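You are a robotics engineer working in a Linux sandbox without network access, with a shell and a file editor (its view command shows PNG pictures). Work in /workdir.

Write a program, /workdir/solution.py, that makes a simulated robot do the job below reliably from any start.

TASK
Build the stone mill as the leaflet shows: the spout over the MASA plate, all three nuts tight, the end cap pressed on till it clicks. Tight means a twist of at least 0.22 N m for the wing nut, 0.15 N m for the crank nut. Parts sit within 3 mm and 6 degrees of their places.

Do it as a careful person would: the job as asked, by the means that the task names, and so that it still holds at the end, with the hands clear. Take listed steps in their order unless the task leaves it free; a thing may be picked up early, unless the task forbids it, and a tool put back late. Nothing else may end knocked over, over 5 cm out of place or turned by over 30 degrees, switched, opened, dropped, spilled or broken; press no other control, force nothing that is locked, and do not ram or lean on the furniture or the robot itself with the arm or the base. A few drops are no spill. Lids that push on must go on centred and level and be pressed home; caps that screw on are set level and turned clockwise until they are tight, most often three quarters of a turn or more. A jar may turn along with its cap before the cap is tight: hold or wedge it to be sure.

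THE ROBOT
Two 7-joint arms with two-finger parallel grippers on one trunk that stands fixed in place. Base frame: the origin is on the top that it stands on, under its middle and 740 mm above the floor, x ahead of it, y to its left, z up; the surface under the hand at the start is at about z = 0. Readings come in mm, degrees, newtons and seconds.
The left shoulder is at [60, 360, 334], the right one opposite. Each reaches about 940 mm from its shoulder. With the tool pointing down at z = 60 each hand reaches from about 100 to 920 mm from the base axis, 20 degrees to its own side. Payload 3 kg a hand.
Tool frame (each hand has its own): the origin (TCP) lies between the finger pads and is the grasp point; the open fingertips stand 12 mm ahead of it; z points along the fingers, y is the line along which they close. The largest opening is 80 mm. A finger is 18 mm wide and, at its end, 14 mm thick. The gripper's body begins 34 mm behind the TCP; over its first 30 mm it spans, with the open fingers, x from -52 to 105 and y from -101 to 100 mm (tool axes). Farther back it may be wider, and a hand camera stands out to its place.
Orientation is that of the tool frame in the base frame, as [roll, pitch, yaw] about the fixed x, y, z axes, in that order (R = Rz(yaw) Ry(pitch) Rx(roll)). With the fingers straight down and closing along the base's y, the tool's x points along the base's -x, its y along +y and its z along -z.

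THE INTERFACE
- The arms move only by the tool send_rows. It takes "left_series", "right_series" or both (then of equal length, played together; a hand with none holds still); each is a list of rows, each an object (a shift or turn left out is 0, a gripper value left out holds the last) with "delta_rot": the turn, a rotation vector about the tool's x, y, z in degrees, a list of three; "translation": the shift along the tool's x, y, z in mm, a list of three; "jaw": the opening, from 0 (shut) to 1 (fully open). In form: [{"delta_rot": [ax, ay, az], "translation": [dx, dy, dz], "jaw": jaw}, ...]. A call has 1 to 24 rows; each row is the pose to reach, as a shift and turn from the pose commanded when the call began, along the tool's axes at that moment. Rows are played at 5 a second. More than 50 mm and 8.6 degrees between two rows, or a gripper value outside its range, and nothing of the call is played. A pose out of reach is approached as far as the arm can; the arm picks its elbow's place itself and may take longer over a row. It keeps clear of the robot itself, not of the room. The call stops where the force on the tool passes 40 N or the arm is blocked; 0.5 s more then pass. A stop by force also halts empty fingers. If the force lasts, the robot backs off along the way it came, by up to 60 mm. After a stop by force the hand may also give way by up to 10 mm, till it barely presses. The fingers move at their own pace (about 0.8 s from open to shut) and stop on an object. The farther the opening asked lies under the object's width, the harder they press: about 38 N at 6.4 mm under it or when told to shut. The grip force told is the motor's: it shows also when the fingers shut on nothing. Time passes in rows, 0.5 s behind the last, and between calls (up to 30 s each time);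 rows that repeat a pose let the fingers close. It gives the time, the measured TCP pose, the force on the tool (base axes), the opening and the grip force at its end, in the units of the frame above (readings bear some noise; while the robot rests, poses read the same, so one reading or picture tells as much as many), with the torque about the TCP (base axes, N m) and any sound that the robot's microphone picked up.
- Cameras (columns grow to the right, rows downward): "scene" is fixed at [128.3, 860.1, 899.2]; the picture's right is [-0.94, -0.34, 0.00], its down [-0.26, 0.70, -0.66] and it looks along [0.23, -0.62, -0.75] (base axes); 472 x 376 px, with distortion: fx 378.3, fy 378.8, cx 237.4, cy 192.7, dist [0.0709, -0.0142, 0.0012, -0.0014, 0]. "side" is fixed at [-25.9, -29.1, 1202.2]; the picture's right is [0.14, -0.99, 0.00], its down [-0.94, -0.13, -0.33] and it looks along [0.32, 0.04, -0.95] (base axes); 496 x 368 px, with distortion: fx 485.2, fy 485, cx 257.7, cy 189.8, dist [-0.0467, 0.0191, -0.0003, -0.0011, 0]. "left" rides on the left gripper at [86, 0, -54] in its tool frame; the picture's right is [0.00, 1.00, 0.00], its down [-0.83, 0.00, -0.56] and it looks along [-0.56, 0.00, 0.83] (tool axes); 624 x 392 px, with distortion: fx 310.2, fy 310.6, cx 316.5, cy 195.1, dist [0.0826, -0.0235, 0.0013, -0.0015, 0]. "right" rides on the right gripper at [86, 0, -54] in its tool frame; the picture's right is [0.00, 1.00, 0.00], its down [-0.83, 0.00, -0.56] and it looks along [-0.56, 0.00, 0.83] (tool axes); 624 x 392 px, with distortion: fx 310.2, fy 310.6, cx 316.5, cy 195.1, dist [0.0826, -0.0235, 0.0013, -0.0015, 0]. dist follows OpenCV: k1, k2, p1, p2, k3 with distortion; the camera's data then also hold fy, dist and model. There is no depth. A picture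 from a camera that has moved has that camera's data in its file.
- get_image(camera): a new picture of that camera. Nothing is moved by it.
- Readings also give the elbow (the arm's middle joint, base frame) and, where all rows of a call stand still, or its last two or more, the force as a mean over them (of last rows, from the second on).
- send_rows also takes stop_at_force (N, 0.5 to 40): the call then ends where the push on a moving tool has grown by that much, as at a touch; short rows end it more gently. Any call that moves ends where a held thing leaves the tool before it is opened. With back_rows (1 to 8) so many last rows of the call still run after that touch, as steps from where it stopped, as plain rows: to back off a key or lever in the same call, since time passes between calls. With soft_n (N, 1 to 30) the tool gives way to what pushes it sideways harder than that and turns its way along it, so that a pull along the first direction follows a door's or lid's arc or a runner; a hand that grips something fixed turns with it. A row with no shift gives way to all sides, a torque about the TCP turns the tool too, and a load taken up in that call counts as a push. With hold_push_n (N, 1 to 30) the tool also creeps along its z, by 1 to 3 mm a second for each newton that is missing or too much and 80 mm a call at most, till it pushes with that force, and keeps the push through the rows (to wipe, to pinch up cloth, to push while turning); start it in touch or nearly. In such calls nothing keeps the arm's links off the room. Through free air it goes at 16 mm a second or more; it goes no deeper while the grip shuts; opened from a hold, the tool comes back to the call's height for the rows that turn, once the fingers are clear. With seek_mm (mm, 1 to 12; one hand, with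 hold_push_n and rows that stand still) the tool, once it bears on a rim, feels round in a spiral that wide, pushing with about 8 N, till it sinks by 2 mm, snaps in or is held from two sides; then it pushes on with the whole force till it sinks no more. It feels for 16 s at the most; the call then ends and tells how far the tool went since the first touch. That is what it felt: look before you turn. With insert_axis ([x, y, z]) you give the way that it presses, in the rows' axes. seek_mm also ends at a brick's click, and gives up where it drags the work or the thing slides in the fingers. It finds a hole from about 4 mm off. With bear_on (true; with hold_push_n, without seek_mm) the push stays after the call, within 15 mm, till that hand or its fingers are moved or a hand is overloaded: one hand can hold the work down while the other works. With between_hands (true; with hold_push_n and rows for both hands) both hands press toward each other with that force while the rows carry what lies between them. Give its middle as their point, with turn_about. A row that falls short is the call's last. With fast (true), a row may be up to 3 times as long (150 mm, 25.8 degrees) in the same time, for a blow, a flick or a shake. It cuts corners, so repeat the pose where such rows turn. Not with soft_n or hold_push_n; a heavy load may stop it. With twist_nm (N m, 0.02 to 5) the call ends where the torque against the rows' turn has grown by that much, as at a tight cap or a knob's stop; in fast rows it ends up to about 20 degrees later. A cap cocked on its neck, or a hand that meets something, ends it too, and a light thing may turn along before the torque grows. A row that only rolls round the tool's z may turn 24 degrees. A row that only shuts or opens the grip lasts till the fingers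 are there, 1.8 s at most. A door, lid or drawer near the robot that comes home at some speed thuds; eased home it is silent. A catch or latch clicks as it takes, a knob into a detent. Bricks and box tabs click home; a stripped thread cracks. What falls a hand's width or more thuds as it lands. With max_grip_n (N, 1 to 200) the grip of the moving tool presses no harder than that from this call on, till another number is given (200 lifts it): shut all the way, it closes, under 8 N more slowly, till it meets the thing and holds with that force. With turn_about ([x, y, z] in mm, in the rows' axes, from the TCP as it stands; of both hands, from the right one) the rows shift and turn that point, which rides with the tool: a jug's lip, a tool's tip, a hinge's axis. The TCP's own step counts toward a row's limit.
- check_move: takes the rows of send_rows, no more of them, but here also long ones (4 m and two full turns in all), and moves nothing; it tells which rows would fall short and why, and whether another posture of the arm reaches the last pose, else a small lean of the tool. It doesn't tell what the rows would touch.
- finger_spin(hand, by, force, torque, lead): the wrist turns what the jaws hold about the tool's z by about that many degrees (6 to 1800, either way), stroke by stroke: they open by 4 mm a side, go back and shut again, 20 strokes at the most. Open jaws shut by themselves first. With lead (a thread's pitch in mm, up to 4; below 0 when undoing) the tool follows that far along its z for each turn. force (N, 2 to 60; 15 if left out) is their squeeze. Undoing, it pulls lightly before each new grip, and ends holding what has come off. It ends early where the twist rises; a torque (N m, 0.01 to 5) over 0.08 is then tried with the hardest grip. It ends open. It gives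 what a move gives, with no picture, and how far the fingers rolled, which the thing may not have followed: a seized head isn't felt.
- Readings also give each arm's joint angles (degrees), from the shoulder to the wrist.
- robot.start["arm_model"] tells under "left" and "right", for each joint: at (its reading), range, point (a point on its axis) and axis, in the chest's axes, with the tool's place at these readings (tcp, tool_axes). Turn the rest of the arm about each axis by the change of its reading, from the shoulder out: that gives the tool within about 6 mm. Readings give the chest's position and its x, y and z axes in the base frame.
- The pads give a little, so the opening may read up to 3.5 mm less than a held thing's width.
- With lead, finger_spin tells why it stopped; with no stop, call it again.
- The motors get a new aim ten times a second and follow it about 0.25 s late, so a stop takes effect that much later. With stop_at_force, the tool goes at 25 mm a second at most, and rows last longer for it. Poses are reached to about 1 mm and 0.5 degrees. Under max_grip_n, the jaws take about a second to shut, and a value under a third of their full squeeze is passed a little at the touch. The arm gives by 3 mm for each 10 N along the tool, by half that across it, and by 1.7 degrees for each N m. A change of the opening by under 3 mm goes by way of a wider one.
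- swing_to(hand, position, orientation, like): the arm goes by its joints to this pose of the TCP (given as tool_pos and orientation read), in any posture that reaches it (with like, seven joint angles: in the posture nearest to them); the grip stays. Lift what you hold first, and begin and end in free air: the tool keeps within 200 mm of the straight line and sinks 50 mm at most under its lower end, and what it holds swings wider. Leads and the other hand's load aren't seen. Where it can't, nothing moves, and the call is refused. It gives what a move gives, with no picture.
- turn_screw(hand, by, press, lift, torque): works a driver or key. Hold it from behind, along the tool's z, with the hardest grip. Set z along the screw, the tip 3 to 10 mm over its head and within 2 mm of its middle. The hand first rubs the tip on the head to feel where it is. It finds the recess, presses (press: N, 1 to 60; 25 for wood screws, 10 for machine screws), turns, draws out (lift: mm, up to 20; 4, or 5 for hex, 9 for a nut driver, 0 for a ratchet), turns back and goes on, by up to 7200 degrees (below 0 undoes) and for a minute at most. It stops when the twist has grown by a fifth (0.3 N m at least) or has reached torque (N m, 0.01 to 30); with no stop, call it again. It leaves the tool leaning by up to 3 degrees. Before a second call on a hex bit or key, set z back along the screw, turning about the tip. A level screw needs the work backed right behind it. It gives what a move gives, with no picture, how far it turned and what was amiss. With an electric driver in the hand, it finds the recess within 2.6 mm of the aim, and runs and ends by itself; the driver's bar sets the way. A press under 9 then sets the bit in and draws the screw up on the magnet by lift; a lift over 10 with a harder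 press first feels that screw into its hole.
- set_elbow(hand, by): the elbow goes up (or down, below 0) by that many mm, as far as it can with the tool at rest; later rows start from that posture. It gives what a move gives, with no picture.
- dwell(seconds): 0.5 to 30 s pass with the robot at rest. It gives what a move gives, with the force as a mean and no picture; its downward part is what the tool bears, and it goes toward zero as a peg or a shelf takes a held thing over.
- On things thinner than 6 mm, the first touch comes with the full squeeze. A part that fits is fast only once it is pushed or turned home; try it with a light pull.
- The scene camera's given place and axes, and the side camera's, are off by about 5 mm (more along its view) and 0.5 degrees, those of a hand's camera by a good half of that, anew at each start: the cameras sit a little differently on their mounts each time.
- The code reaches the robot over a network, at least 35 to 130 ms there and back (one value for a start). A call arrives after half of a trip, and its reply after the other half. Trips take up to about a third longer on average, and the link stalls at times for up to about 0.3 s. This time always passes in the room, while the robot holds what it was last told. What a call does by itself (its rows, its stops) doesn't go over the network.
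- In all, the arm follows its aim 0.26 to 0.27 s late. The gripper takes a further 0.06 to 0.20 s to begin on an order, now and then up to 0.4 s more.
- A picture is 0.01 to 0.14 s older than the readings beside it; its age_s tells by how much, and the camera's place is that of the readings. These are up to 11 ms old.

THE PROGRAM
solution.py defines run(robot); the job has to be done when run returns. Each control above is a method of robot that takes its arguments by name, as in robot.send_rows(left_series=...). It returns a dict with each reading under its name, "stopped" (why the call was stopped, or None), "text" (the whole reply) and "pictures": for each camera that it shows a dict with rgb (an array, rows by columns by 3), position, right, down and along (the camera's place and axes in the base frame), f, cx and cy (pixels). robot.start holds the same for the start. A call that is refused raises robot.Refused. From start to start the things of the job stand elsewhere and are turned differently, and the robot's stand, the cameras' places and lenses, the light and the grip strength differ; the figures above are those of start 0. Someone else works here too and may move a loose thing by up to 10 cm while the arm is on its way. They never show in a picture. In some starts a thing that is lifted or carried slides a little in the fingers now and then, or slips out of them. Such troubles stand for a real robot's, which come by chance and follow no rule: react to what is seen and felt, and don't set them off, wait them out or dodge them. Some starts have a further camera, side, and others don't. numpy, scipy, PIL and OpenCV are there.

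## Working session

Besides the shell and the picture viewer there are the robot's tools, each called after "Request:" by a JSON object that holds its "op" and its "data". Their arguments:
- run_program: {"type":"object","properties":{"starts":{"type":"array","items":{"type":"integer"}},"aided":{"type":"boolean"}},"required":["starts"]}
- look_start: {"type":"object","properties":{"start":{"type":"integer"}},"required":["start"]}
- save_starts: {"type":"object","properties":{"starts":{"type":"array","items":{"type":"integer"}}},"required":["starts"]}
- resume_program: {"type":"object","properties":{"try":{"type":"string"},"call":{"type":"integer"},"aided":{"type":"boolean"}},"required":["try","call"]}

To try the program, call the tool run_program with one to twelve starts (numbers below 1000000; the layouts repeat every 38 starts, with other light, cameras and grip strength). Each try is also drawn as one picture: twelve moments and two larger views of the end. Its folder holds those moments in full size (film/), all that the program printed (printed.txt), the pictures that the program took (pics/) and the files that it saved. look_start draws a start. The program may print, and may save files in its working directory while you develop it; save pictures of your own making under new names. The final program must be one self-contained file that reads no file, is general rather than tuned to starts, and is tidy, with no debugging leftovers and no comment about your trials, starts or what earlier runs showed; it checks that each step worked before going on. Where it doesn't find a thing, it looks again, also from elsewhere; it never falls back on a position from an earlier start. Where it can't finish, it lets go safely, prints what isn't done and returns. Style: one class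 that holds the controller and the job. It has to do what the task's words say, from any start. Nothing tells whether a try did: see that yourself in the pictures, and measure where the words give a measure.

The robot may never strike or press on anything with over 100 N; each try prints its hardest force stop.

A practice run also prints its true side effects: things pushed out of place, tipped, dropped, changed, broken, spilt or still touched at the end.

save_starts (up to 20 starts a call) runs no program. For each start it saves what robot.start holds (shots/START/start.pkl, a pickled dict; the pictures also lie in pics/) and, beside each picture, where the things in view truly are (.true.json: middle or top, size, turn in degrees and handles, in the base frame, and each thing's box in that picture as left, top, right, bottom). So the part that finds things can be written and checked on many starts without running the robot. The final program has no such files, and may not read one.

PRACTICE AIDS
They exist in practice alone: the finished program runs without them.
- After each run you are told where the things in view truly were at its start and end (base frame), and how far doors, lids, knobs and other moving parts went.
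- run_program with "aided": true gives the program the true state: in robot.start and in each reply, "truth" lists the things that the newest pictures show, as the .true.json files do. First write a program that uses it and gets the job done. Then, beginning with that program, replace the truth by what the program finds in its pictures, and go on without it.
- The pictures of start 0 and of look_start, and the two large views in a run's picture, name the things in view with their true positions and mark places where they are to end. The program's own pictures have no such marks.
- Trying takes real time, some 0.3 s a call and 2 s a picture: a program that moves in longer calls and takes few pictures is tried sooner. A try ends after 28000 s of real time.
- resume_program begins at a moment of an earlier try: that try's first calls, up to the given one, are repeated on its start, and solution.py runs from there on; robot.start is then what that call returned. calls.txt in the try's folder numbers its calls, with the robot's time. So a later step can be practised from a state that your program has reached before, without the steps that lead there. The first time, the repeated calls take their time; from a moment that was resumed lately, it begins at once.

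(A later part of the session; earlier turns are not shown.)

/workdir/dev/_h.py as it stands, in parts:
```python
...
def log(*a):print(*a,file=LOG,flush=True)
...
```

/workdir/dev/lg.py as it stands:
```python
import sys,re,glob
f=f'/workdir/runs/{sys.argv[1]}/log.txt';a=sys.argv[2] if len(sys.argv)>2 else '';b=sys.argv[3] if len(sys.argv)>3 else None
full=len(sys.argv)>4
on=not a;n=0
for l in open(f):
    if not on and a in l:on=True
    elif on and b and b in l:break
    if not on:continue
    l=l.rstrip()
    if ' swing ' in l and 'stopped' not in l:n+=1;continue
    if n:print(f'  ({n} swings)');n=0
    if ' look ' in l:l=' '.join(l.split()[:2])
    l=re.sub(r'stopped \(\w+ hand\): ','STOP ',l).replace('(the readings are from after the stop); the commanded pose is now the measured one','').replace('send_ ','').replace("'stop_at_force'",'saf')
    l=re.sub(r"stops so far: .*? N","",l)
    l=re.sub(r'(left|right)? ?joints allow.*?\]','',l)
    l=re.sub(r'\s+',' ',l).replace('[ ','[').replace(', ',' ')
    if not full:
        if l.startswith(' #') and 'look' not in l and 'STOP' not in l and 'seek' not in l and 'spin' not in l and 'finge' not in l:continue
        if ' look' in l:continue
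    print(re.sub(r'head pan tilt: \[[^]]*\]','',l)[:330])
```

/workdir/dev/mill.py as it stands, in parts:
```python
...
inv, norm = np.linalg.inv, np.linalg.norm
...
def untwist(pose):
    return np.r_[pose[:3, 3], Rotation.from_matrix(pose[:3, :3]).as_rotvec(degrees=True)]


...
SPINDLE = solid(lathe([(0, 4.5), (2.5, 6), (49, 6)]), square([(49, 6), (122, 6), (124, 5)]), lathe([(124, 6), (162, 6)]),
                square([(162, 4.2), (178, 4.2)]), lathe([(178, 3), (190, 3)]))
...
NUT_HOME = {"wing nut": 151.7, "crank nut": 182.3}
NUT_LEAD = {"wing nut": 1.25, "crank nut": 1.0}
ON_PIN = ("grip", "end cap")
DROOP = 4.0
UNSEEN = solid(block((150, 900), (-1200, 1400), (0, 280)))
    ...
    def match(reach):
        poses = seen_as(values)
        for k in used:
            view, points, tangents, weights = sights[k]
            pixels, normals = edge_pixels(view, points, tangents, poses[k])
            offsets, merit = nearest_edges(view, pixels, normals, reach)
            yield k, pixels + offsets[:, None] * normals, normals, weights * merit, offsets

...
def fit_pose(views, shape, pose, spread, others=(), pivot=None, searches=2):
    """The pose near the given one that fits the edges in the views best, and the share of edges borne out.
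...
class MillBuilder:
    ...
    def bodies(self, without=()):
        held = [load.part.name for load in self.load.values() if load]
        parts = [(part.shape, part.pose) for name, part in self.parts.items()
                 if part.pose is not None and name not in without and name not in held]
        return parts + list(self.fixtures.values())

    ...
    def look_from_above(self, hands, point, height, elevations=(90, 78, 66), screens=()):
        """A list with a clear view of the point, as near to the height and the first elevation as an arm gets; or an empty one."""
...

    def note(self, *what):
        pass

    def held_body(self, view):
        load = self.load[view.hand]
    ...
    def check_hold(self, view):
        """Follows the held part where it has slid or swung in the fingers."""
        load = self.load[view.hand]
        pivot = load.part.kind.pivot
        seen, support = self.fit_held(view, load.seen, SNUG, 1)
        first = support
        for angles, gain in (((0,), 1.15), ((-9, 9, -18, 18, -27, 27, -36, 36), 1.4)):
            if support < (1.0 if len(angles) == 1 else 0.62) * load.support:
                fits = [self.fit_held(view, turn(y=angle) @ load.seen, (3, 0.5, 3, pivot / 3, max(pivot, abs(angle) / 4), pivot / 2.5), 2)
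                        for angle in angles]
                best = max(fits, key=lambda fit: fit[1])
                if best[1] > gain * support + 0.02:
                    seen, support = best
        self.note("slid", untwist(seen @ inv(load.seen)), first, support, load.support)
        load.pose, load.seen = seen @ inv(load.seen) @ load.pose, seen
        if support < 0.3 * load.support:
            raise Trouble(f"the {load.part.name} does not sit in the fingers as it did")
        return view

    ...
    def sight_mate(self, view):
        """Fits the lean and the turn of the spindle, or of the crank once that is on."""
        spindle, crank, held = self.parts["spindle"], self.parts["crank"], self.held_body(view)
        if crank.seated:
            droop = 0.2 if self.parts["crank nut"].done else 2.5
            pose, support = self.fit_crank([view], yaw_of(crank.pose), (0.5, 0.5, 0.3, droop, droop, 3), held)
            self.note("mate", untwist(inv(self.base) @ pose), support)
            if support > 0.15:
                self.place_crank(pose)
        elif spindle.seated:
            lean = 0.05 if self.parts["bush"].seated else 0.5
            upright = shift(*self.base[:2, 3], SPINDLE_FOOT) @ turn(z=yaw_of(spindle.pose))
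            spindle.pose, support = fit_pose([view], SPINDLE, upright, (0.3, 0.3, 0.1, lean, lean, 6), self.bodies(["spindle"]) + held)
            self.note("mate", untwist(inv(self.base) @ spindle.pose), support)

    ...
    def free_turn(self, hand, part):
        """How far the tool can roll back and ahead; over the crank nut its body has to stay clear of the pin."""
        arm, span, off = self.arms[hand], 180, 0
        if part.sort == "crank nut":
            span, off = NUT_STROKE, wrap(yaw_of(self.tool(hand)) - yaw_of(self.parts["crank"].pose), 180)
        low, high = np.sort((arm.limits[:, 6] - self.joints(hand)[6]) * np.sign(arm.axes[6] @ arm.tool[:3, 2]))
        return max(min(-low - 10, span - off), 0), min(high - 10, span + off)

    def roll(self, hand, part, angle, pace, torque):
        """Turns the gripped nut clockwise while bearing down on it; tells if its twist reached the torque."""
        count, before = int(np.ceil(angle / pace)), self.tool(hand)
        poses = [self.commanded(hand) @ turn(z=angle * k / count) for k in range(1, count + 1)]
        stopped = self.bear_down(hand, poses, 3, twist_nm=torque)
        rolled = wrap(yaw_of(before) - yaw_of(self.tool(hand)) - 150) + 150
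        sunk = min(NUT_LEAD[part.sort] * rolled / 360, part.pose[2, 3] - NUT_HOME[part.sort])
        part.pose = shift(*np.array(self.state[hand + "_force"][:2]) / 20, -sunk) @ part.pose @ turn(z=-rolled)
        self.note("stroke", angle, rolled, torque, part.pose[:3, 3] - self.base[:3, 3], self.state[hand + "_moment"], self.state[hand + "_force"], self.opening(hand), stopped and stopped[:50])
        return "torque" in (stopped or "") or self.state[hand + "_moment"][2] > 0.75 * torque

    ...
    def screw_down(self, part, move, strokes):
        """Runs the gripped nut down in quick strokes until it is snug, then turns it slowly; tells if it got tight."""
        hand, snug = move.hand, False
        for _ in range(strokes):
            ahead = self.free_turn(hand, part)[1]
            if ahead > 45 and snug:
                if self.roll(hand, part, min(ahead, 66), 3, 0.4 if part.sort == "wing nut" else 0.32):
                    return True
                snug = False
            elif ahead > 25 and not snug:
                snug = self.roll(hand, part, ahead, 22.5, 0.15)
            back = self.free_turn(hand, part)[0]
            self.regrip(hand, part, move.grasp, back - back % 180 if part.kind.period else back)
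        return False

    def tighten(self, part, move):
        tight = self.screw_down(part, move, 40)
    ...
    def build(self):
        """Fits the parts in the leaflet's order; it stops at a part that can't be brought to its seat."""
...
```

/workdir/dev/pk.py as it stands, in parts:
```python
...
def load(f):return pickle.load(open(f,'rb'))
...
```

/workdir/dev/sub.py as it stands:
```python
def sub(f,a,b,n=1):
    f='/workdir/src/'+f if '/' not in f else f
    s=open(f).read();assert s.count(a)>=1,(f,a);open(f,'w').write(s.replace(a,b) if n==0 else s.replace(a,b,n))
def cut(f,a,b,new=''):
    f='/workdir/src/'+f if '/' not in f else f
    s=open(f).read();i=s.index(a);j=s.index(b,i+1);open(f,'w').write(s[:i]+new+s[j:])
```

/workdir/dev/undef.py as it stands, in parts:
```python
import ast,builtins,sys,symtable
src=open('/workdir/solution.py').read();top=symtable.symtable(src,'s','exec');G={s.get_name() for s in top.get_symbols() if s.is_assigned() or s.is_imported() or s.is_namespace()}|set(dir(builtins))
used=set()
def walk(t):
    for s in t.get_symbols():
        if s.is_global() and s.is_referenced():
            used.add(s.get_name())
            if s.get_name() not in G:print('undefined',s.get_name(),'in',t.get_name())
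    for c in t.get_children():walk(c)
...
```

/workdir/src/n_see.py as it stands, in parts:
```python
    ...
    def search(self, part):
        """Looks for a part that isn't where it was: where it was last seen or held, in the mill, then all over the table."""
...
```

```bash
cd /workdir; cat > dev/stats.py <<'EOF'
import sys,glob,re,ast
for d in sorted(sum((glob.glob(f'/workdir/runs/{r}_start*') for r in sys.argv[1:]),[])):
    try:L=open(d+'/log.txt').read().split('\n')
    except OSError:continue
    part=None;out=[];last=None;st={};tot={}
    for l in L:
        s=l.strip()
        if s.startswith('PART'):part=s[5:]
        if s.startswith('stroke'):
            m=re.match(r'stroke (\S+) (\S+) (\S+) (\[.*?\]) (\[.*?\]) (\[.*?\]) (\S+) (.*)',s);last=m;tot[part]=tot.get(part,0)+float(m[2])
        if s.startswith('nut lies at'):
            z=ast.literal_eval(re.search(r'\[.*?\]',s)[0])[2]
            out.append(f"{part[:5]}:{tot[part]:.0f}deg lim{last[3]} Mz{ast.literal_eval(last[5])[2]} {'stop' if 'None' not in last[8] else 'nostop'} z{z:.1f}")
        if s.startswith('felt'):
            k=int(s.split()[1])
            if k:st[part]=st.get(part,0)+1
    print(d.split('/')[-1],' | '.join(out),st)
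EOF
python3 dev/stats.py 029 031 032
```

```text
029_start42 first:2221deg lim0.4 Mz0.04 stop z151.8 | secon:2220deg lim0.4 Mz0.1 stop z151.2 | crank:2349deg lim0.32 Mz-0.01 stop z184.6 {'trough': 1, 'bed stone': 1, 'feed worm': 6, 'bush': 1}
029_start57  {}
029_start85 first:2219deg lim0.4 Mz-0.23 stop z152.4 | secon:2220deg lim0.4 Mz-0.07 stop z153.1 | crank:2241deg lim0.32 Mz0.0 stop z184.1 {'bed stone': 1, 'hopper': 14, 'second wing nut': 1, 'crank': 7, 'crank nut': 3}
029_start89  {}
031_start127  {'trough': 1, 'bed stone': 1, 'feed worm': 4}
031_start69 first:2221deg lim0.4 Mz0.14 stop z151.2 | secon:2222deg lim0.4 Mz0.04 stop z152.2 | crank:2633deg lim0.32 Mz0.27 nostop z183.5 {'bush': 1, 'crank': 1, 'crank nut': 2}
031_start93 first:2221deg lim0.4 Mz-0.26 stop z151.0 | secon:2221deg lim0.4 Mz-0.04 stop z151.5 | crank:2270deg lim0.32 Mz0.08 stop z184.5 {'bed stone': 1, 'spindle': 1, 'crank': 1}
031_start95 first:2222deg lim0.4 Mz-0.22 stop z151.8 | secon:2218deg lim0.4 Mz0.02 stop z152.1 | crank:2289deg lim0.32 Mz0.02 stop z184.2 {'bed stone': 1, 'bush': 2}
032_start165 first:2218deg lim0.4 Mz-0.1 stop z152.2 | secon:2220deg lim0.4 Mz0.07 stop z151.3 | crank:2268deg lim0.32 Mz0.05 stop z184.5 {'trough': 2, 'bush': 3}
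032_start41 first:2221deg lim0.4 Mz0.11 stop z151.2 | secon:2220deg lim0.4 Mz0.09 stop z150.9 {'trough': 7, 'bed stone': 1, 'bridge': 2, 'bush': 1, 'first wing nut': 2, 'second wing nut': 1, 'crank nut': 57, 'grip': 40}
032_start48 first:2218deg lim0.4 Mz0.15 stop z150.4 | secon:2218deg lim0.4 Mz-0.02 stop z151.6 | crank:2255deg lim0.32 Mz0.03 stop z183.4 {'trough': 1, 'bed stone': 1, 'spindle': 1, 'bush': 1, 'crank nut': 1}
032_start58 first:2219deg lim0.4 Mz-0.18 stop z151.8 | secon:2218deg lim0.4 Mz-0.13 stop z151.6 | crank:2290deg lim0.32 Mz-0.01 stop z184.4 {'feed worm': 1, 'bush': 3}
032_start65 first:2220deg lim0.4 Mz-0.06 stop z152.0 | secon:2220deg lim0.4 Mz0.25 stop z151.3 | crank:2294deg lim0.32 Mz0.03 stop z184.7 {'trough': 3, 'spindle': 1, 'runner stone': 5, 'feed worm': 3, 'bridge': 3, 'bush': 2, 'crank': 2}
032_start66 first:2219deg lim0.4 Mz-0.09 stop z151.3 | secon:2219deg lim0.4 Mz-0.12 stop z152.1 | crank:2273deg lim0.32 Mz-0.02 stop z183.4 {'spindle': 1, 'runner stone': 3, 'hopper': 1, 'bridge': 4, 'crank nut': 3}
032_start71 first:2216deg lim0.4 Mz-0.04 stop z151.4 | secon:2217deg lim0.4 Mz0.14 stop z151.6 | crank:2254deg lim0.32 Mz0.0 stop z184.6 {'trough': 4, 'bed stone': 1, 'runner stone': 4, 'feed worm': 9, 'bridge': 4, 'bush': 1, 'crank': 2, 'crank nut': 2}
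032_start73 first:2219deg lim0.4 Mz-0.08 stop z153.1 | secon:2220deg lim0.4 Mz-0.04 stop z152.2 | crank:2267deg lim0.32 Mz-0.02 stop z183.1 {'trough': 1, 'bed stone': 4, 'crank': 3, 'crank nut': 2, 'grip': 1}
```

```bash
cd /workdir; for r in 031_start69 032_start165; do echo $r; python3 dev/lg.py $r "PART crank nut" "PART grip" | grep "stroke\|felt\|seated\|lies\|crank \[" | cut -c1-130 | (head -12; echo ...; tail -9); done; grep -n "stroke" runs/031_start69/log.txt | tail -7 | cut -c1-170; grep -B1 "stroke" runs/032_start165/log.txt | tail -8 | cut -c1-420
```

```text
031_start69
 felt 0 5.49 [0.0 0.0 0.0] [-0.1 0.5 3.6]
 felt 1 3.89 [0.0 0.0 0.0] [-0.3 0.0 0.2]
 felt 2 -0.71 [0.0 0.0 0.0] [-0.3 0.0 4.2]
 seated at [0.49 -0.44 188.29 0.09 -0.15 55.75]
 stroke 112.56 113.0 0.15 [0.46 -0.5 187.98] [0.04 0.0 0.03] [-0.7 -1.1 -1.2] 24.7 None
 stroke 104.26 104.3 0.15 [0.38 -0.47 187.69] [0.08 0.1 0.02] [-1.5 0.6 3.7] 25.5 None
 stroke 103.96 104.3 0.15 [0.32 -0.42 187.4] [0.08 0.06 0.05] [-1.2 0.9 3.6] 25.0 None
 stroke 104.36 104.5 0.15 [0.28 -0.45 187.11] [0.08 0.1 0.0] [-0.9 -0.6 3.3] 25.5 None
 crank [-0.01 -0.0 163.69 0.19 0.04 95.24] 99.89 95.16 0.49 [0.1 0.14 0.13 0.1 0.04 0.04 0.12 0.11 0.03 0.11 0.1 0.09 0.09 0.03 0.
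 stroke 52.03 52.3 0.15 [0.51 -1.65 188.03] [0.03 0.1 0.0] [-1.3 0.1 3.6] 25.0 None
 stroke 104.13 104.3 0.15 [0.49 -1.61 187.74] [0.05 0.1 -0.01] [-0.5 0.8 2.5] 25.4 None
 stroke 104.33 104.8 0.15 [0.5 -1.61 187.45] [0.08 0.09 0.01] [0.3 0.0 2.6] 24.5 None
...
032_start165
 felt 0 -0.04 [0.0 0.0 0.0] [-1.5 0.0 4.2]
 felt 0 -0.04 [0.0 0.0 0.0] [-0.6 0.1 4.2]
 seated at [-0.13 -0.38 188.96 0.03 -0.31 172.83]
 stroke 83.58 83.8 0.15 [-0.15 -0.39 188.73] [0.02 0.03 0.02] [-0.5 -0.3 2.4] 25.1 None
 stroke 82.98 83.3 0.15 [-0.13 -0.37 188.5] [-0.04 -0.01 -0.03] [0.5 0.5 3.0] 24.9 None
 stroke 83.28 83.7 0.15 [-0.19 -0.4 188.26] [-0.04 0.01 -0.02] [-1.3 -0.7 2.6] 25.1 None
 crank [0.04 -0.01 163.7 0.47 -0.09 93.47] 97.71 93.53 0.46 [0.12 0.13 0.07 0.09 0.06 0.03 0.02 0.02 0.05 0.02 0.05 0.04 0.08 0.1 
 stroke 51.82 51.7 0.15 [-0.48 -0.06 188.33] [-0.03 0.05 -0.04] [-1.3 -0.1 3.0] 25.0 None
 stroke 104.12 104.5 0.15 [-0.54 -0.07 188.04] [0.0 0.02 0.03] [-1.3 -0.2 3.3] 24.9 None
 stroke 104.32 104.3 0.15 [-0.55 -0.1 187.75] [-0.06 -0.02 0.02] [-0.1 -0.5 -0.3] 25.2 None
 stroke 104.22 104.7 0.15 [-0.58 -0.09 187.46] [-0.02 0.01 0.01] [-0.6 0.1 2.7] 25.0 None
 stroke 104.12 104.3 0.15 [-0.6 -0.14 187.17] [-0.03 0.05 0.02] [-0.5 -0.9 2.5] 25.0 None
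...
983:    stroke 66 66.0 0.32 [0.05, -0.34, 182.72] [0.04, 0.04, 0.16] [2.1, 1.2, 3.2] 25.7 None
986:    stroke 104.13 24.7 0.15 [-0.08, -0.37, 182.65] [0.01, -0.02, -0.16] [-2.6, -0.6, 1.0] 25.4 stopped in row 3 (left hand): the torque grew by t
989:    stroke 66 65.6 0.32 [-0.08, -0.37, 182.47] [-0.02, 0.07, 0.07] [0.1, 0.0, 3.1] 25.4 None
992:    stroke 103.63 17.6 0.15 [-0.2, -0.38, 182.42] [-0.03, 0.03, -0.18] [-2.5, -0.3, 0.5] 25.1 stopped in row 2 (left hand): the torque grew by t
995:    stroke 66 65.7 0.32 [-0.05, -0.34, 182.3] [0.01, 0.02, 0.24] [3.0, 0.8, 2.7] 25.4 None
998:    stroke 103.73 3.4 0.15 [-0.07, -0.37, 182.3] [0.04, 0.0, -0.09] [-0.4, -0.5, 0.3] 25.3 stopped in row 2 (left hand): the torque grew by t
1001:    stroke 66 65.5 0.32 [0.03, -0.22, 182.3] [0.04, 0.07, 0.27] [2.1, 3.0, 2.7] 24.7 None
  #664 1276.1 send_ l n5 [0. 0. 0.][ -0.    0.  104.3] {'hold_push_n': 3, 'insert_axis': [-0.00042997636603486474, 0.0004461270867627345, 0.9999998080454557], 'twist_nm': 0.15} -> [384.1, 480.5, 198.6] [-180.0, 0.0, 41.4] F[1.1, 0.8, 4.0] M[0.04, 0.01, 0.08] o24.8 g28.8  
    stroke 104.32 104.5 0.15 [-0.55, 0.25, 183.1] [0.04, 0.01, 0.08] [1.1, 0.8, 4.0] 24.8 None
--
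  #666 1281.6 send_ l n5 [ 0.  0. -0.][ -0.   0. 104.] {'hold_push_n': 3, 'insert_axis': [-0.00042890325966164436, 0.0004471588607458972, 0.9999998080454557], 'twist_nm': 0.15} -> [384.2, 480.9, 197.6] [179.9, 0.2, 89.4] F[-2.7, -0.5, 7.5] M[0.02, -0.12, -0.04] o24.8 g28.9 stopped in row 4 (left hand): the torque grew by the amount asked; the commanded pose is now the measured one stopped in row 4 (left hand): the to
    stroke 104.02 56.2 0.15 [-0.68, 0.22, 182.94] [0.02, -0.12, -0.04] [-2.7, -0.5, 7.5] 24.8 stopped in row 4 (left hand): the torque grew by t
--
  #668 1287.1 send_ l n22 [-0.  0.  0.][-0. -0. 66.] {'hold_push_n': 3, 'insert_axis': [-0.00042720759956563946, 0.00044877914363884795, 0.9999998080454555], 'twist_nm': 0.32} -> [385.7, 480.4, 198.8] [-179.7, 0.0, 122.0] F[-1.0, 0.1, 0.9] M[0.0, 0.0, 0.05] o24.7 g29.2 stopped in row 9 (left hand): the torque grew by the amount asked; the commanded pose is now the measured one stopped in row 9 (left hand): the torque
    stroke 66 23.6 0.32 [-0.73, 0.23, 182.87] [0.0, 0.0, 0.05] [-1.0, 0.1, 0.9] 24.7 stopped in row 9 (left hand): the torque grew by t
```

```bash
cd /workdir; grep "stroke" runs/031_start69/log.txt | tail -16 | cut -c1-150; grep -B1 "stroke" runs/031_start69/log.txt | tail -3 | cut -c1-420; for r in runs/029_start* runs/031_start* runs/032_start*; do echo -n "$r "; grep -B1 stroke $r/log.txt | grep -o " g[0-9.]* " | tail -1 | tr '\n' ' '; grep stroke $r/log.txt | tail -4 | awk '{printf "%s/%s/%s:%s  ", $2,$3,$4,$10}'; echo; done
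```

```text
    stroke 104.43 104.7 0.15 [0.07, -0.63, 184.83] [0.07, 0.04, 0.0] [0.5, 0.7, 1.8] 25.6 None
    stroke 104.33 104.7 0.15 [0.02, -0.63, 184.54] [0.13, 0.17, 0.0] [-1.0, 0.1, 2.4] 25.1 None
    stroke 104.13 104.1 0.15 [-0.01, -0.57, 184.25] [0.08, 0.16, 0.0] [-0.6, 1.2, 3.9] 25.4 None
    stroke 104.03 104.1 0.15 [-0.06, -0.57, 183.96] [-0.02, 0.03, 0.0] [-1.1, 0.0, 3.6] 25.1 None
    stroke 104.13 104.4 0.15 [-0.11, -0.5, 183.67] [0.01, 0.06, -0.04] [-0.9, 1.3, 4.0] 25.5 None
    stroke 104.33 104.7 0.15 [-0.17, -0.5, 183.38] [0.17, 0.15, -0.02] [-1.2, 0.1, 2.9] 24.9 None
    stroke 104.33 90.0 0.15 [-0.16, -0.5, 183.13] [0.01, 0.02, 0.01] [0.1, -0.1, 1.1] 25.2 stopped in row 5 (left hand): the torque grew by t
    stroke 66 65.8 0.32 [-0.02, -0.41, 182.95] [0.02, -0.05, 0.09] [2.8, 1.8, 4.5] 25.5 None
    stroke 103.93 17.5 0.15 [-0.06, -0.4, 182.9] [0.01, 0.0, 0.01] [-0.7, 0.3, 1.5] 25.0 stopped in row 2 (left hand): the torque grew by t
    stroke 66 66.0 0.32 [0.05, -0.34, 182.72] [0.04, 0.04, 0.16] [2.1, 1.2, 3.2] 25.7 None
    stroke 104.13 24.7 0.15 [-0.08, -0.37, 182.65] [0.01, -0.02, -0.16] [-2.6, -0.6, 1.0] 25.4 stopped in row 3 (left hand): the torque grew by t
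    stroke 66 65.6 0.32 [-0.08, -0.37, 182.47] [-0.02, 0.07, 0.07] [0.1, 0.0, 3.1] 25.4 None
    stroke 103.63 17.6 0.15 [-0.2, -0.38, 182.42] [-0.03, 0.03, -0.18] [-2.5, -0.3, 0.5] 25.1 stopped in row 2 (left hand): the torque grew by t
    stroke 66 65.7 0.32 [-0.05, -0.34, 182.3] [0.01, 0.02, 0.24] [3.0, 0.8, 2.7] 25.4 None
    stroke 103.73 3.4 0.15 [-0.07, -0.37, 182.3] [0.04, 0.0, -0.09] [-0.4, -0.5, 0.3] 25.3 stopped in row 2 (left hand): the torque grew by t
    stroke 66 65.5 0.32 [0.03, -0.22, 182.3] [0.04, 0.07, 0.27] [2.1, 3.0, 2.7] 24.7 None
--
  #654 1332.2 send_ l n22 [ 0.  0. -0.][ 0.  0. 66.] {'hold_push_n': 3, 'insert_axis': [-0.0010117719743454633, -0.00012365137503014738, 0.9999994805137697], 'twist_nm': 0.32} -> [386.3, 378.5, 195.2] [-179.8, 0.1, 81.4] F[2.1, 3.0, 2.7] M[0.04, 0.07, 0.27] o24.7 g19.7  
    stroke 66 65.5 0.32 [0.03, -0.22, 182.3] [0.04, 0.07, 0.27] [2.1, 3.0, 2.7] 24.7 None
runs/029_start42  g21.4  104.22/86.6/0.15:-0.02]  66/65.3/0.32:0.16]  103.62/8.2/0.15:-0.22]  66/47.4/0.32:-0.01]  
runs/029_start57 
runs/029_start85  g40.0  104.19/104.4/0.15:0.01]  104.19/104.1/0.15:0.04]  103.89/46.0/0.15:-0.01]  66/19.3/0.32:0.0]  
runs/029_start89 
runs/031_start127 
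runs/031_start69  g19.7  103.63/17.6/0.15:-0.18]  66/65.7/0.32:0.24]  103.73/3.4/0.15:-0.09]  66/65.5/0.32:0.27]  
runs/031_start93  g35.0  104.35/104.7/0.15:0.03]  104.15/104.2/0.15:-0.03]  104.25/72.8/0.15:-0.11]  66/34.4/0.32:0.08]  
runs/031_start95  g38.9  104.29/104.7/0.15:-0.02]  104.19/104.2/0.15:0.08]  104.29/22.8/0.15:-0.03]  66/61.6/0.32:0.02]  
runs/032_start165  g29.2  104.02/104.2/0.15:0.03]  104.32/104.5/0.15:0.08]  104.02/56.2/0.15:-0.04]  66/23.6/0.32:0.05]  
runs/032_start41  g28.0  104.77/105.2/0.15:0.01]  104.17/104.4/0.15:0.0]  104.37/104.7/0.15:0.01]  104.47/105.0/0.15:0.03]  
runs/032_start48  g29.1  104.37/104.7/0.15:-0.03]  104.27/104.6/0.15:-0.02]  104.47/97.0/0.15:-0.11]  66/20.7/0.32:0.03]  
runs/032_start58  g34.5  104.23/104.5/0.15:0.03]  104.33/104.4/0.15:0.09]  104.23/48.5/0.15:-0.05]  66/45.6/0.32:-0.01]  
runs/032_start65  g24.1  104.31/104.4/0.15:0.01]  104.21/104.3/0.15:0.05]  104.01/45.5/0.15:-0.06]  66/49.6/0.32:0.03]  
runs/032_start66  g41.6  104.26/104.6/0.15:-0.01]  104.16/104.0/0.15:0.07]  103.86/35.5/0.15:-0.03]  66/43.3/0.32:-0.02]  
runs/032_start71  g32.3  104.27/104.7/0.15:-0.02]  104.17/104.1/0.15:0.06]  104.17/52.9/0.15:0.01]  66/23.6/0.32:0.0]  
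runs/032_start73  g28.4  104.04/104.2/0.15:-0.05]  104.04/103.9/0.15:0.01]  104.04/83.5/0.15:-0.02]  66/34.4/0.32:-0.02]  
```

```bash
cd /workdir; export OMP_NUM_THREADS=1 OPENBLAS_NUM_THREADS=1; cat > /tmp/e6.py <<'EOF'
import sys; sys.path.insert(0,'dev')
from sub import *
sub('b_parts.py','''NUT_LEAD = {"wing nut": 1.25, "crank nut": 1.0}
''','''NUT_LEAD = {"wing nut": 1.25, "crank nut": 1.0}
NUT_TWIST = {"wing nut": 0.4, "crank nut": 0.32}
''')
cut('q_work.py','''        """Runs the gripped nut down''','''            back = self.free_turn(hand, part)[0]''','''        """Runs the gripped nut down in quick strokes until it is snug, then turns it slowly; tells if it got tight.

        A weak grip slides round on a tight nut, so less twist is asked each time, though always more than the task does.
        """
        hand, snug, slides = move.hand, False, 0
        for _ in range(strokes):
            ahead = self.free_turn(hand, part)[1]
            if ahead > 45 and snug:
                if self.roll(hand, part, min(ahead, 66), 3, NUT_TWIST[part.sort] * max(1 - slides / 12, 0.72)):
                    return True
                snug, slides = False, slides + 1
            elif ahead > 25 and not snug:
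                snug = self.roll(hand, part, ahead, 22.5, 0.15)
                slides = slides if snug else 0
''')
sub('q_work.py','self.state[hand + "_moment"][2] > 0.75 * torque','self.state[hand + "_moment"][2] > torque - 0.04')
sub('q_work.py','        first = support\n','')
sub('q_work.py','first, support, load.support)','support, load.support)')
sub('q_work.py','''spindle.pose, support = fit_pose([view], SPINDLE, upright, (0.3, 0.3, 0.1, lean, lean, 6), self.bodies(["spindle"]) + held)
            self.note("mate", untwist(inv(self.base) @ spindle.pose), support)''','''spindle.pose = fit_pose([view], SPINDLE, upright, (0.3, 0.3, 0.1, lean, lean, 6), self.bodies(["spindle"]) + held)[0]
            self.note("mate", untwist(inv(self.base) @ spindle.pose))''')
EOF
python3 /tmp/e6.py; cat > dev/build.py <<'EOF'
import glob,sys,re
src=''.join(open(f).read() for f in sorted(glob.glob('/workdir/src/*.py')))
open('/workdir/dev/mill.py','w').write(src)
clean=re.sub(r'(?m)^ *self\.note\(.*\n','',src).replace('    def note(self, *what):\n        pass\n\n','')
assert 'note(' not in clean
open('/workdir/dev/clean.py','w').write(clean)
if len(sys.argv)>1:
    open('/workdir/solution.py','w').write(clean if sys.argv[1]=='final' else src+open(sys.argv[1]).read())
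EOF
python3 dev/build.py; cat > dev/lint.py <<'EOF'
import ast,re,sys
s=open('/workdir/dev/clean.py').read();t=ast.parse(s)
for f in ast.walk(t):
    if isinstance(f,ast.FunctionDef):
        st={n.id for n in ast.walk(f) if isinstance(n,ast.Name) and isinstance(n.ctx,ast.Store)}|{a.arg for a in f.args.args}
        ld={n.id for n in ast.walk(f) if isinstance(n,ast.Name) and isinstance(n.ctx,ast.Load)}
        u=st-ld-{'_','self'}
        if u:print('unused in',f.name,u)
        if len(re.findall(r'\b'+f.name+r'\b',s))<2:print('never called',f.name)
for n in t.body:
    if isinstance(n,ast.Assign):
        for x in ast.walk(n.targets[0]):
            if isinstance(x,ast.Name) and len(re.findall(r'\b'+x.id+r'\b',s))<2:print('unused const',x.id)
print(len(s.split('\n')),'lines; longest',max(map(len,s.split('\n'))),'; >130:',sum(len(l)>130 for l in s.split('\n')),'>120:',sum(len(l)>120 for l in s.split('\n')))
EOF
python3 dev/lint.py; python3 dev/undef.py; cd dev; cat > t65.py <<'EOF'
from t60 import *
b,v=build('032_start41',703);p=b.parts['crank nut']
b.__class__=MillBuilder
b.reach=lambda h,poses,costs:print(np.round(costs.reshape(2,-1,12)[0]))
t=time.time();b.look_from_above(b.HANDS,np.array([396,224,8.]),200,(74,86,62,50),b.bodies([p.name]));print(time.time()-t)
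EOF
python3 t65.py
```

```text
never called __init__
2399 lines; longest 155 ; >130: 21 >120: 87
unknown attrs {'shape'}
[[ 3.  3.  3.  3.  3.  3.  3.  3.  3. 19. 23.  3.]
 [ 4.  4.  4.  4.  4.  4.  4.  4.  4.  4.  4.  4.]
 [ 4.  4.  4.  4.  4.  4.  4.  4.  4. 24. 12.  4.]
 [ 5.  5.  5.  5.  5.  5.  5.  5.  5. 25. 13.  5.]]
0.12028360366821289
```

```bash
cd /workdir; ls; ls dev | head -100; wc -l src/*.py; cat dev/mk.sh; cat dev/h13.py
```

```text
dev
pics
runs
shots
solution.py
src
start0
v
__pycache__
_h.py
ba.py
build.py
cal.pkl
cam.py
clean.py
dv.py
ex.py
h1.py
h10.py
h11.py
h12.py
h13.py
h14.py
h2.py
h3.py
h4.py
h5.py
h6.py
h7.py
h8.py
h9.py
hook_base.py
lay.py
lg.py
likeerr.py
lint.py
map.py
meas.py
mill.py
mill_old.py
mk.sh
mont.py
ov.py
p0.txt
p1.txt
pf.py
pk.py
rings.py
src_bak_027
src_bak_029
src_bak_032
stats.py
sub.py
t1.py
t10.py
t11.py
t12.py
t13.py
t14.py
t15.py
t15.sh
t16.py
t17.py
t18.py
t19.py
t2.py
t20.py
t21.py
t22.py
t23.py
t24.py
t25.py
t26.py
t27.py
t28.py
t29.py
t3.py
t30.py
t31.py
t31b.py
t32.py
t33.py
t34.py
t35.py
t36.py
t37.py
t38.py
t39.py
t4.py
t40.py
t41.py
t5.py
t50.py
t51.py
t52.py
t53.py
t54.py
t55.py
t56.py
t57.py
t58.py
t59.py
t6.py
t60.py
t61.py
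t62.py
t63.py
t64.py
   146 src/a_geom.py
    61 src/b_parts.py
   160 src/c_arm.py
   285 src/d_vision.py
   198 src/e_find.py
   143 src/f_kinds.py
   355 src/m_motion.py
   289 src/n_see.py
   213 src/o_plan.py
    42 src/p_steps.py
   529 src/q_work.py
  2421 total
#!/bin/bash
cd /workdir; cat dev/hook_base.py $1 > dev/_h.py; python3 dev/build.py dev/_h.py; python3 -c "import solution"; date
def run(robot):
    b=Dev(Spy(robot))
    sv=b.survey
    def survey():
        sv();b.save('survey');log('BASE',b.base[:2,3],yaw_of(b.base),b.wall,[untwist(m) for m in b.mount.values()])
    b.survey=survey
    try:b.run()
    except Exception:log('CRASH',traceback.format_exc());print(traceback.format_exc()[-600:])
    print('t',b.state['t'],'cpu',round(time.process_time()))
```

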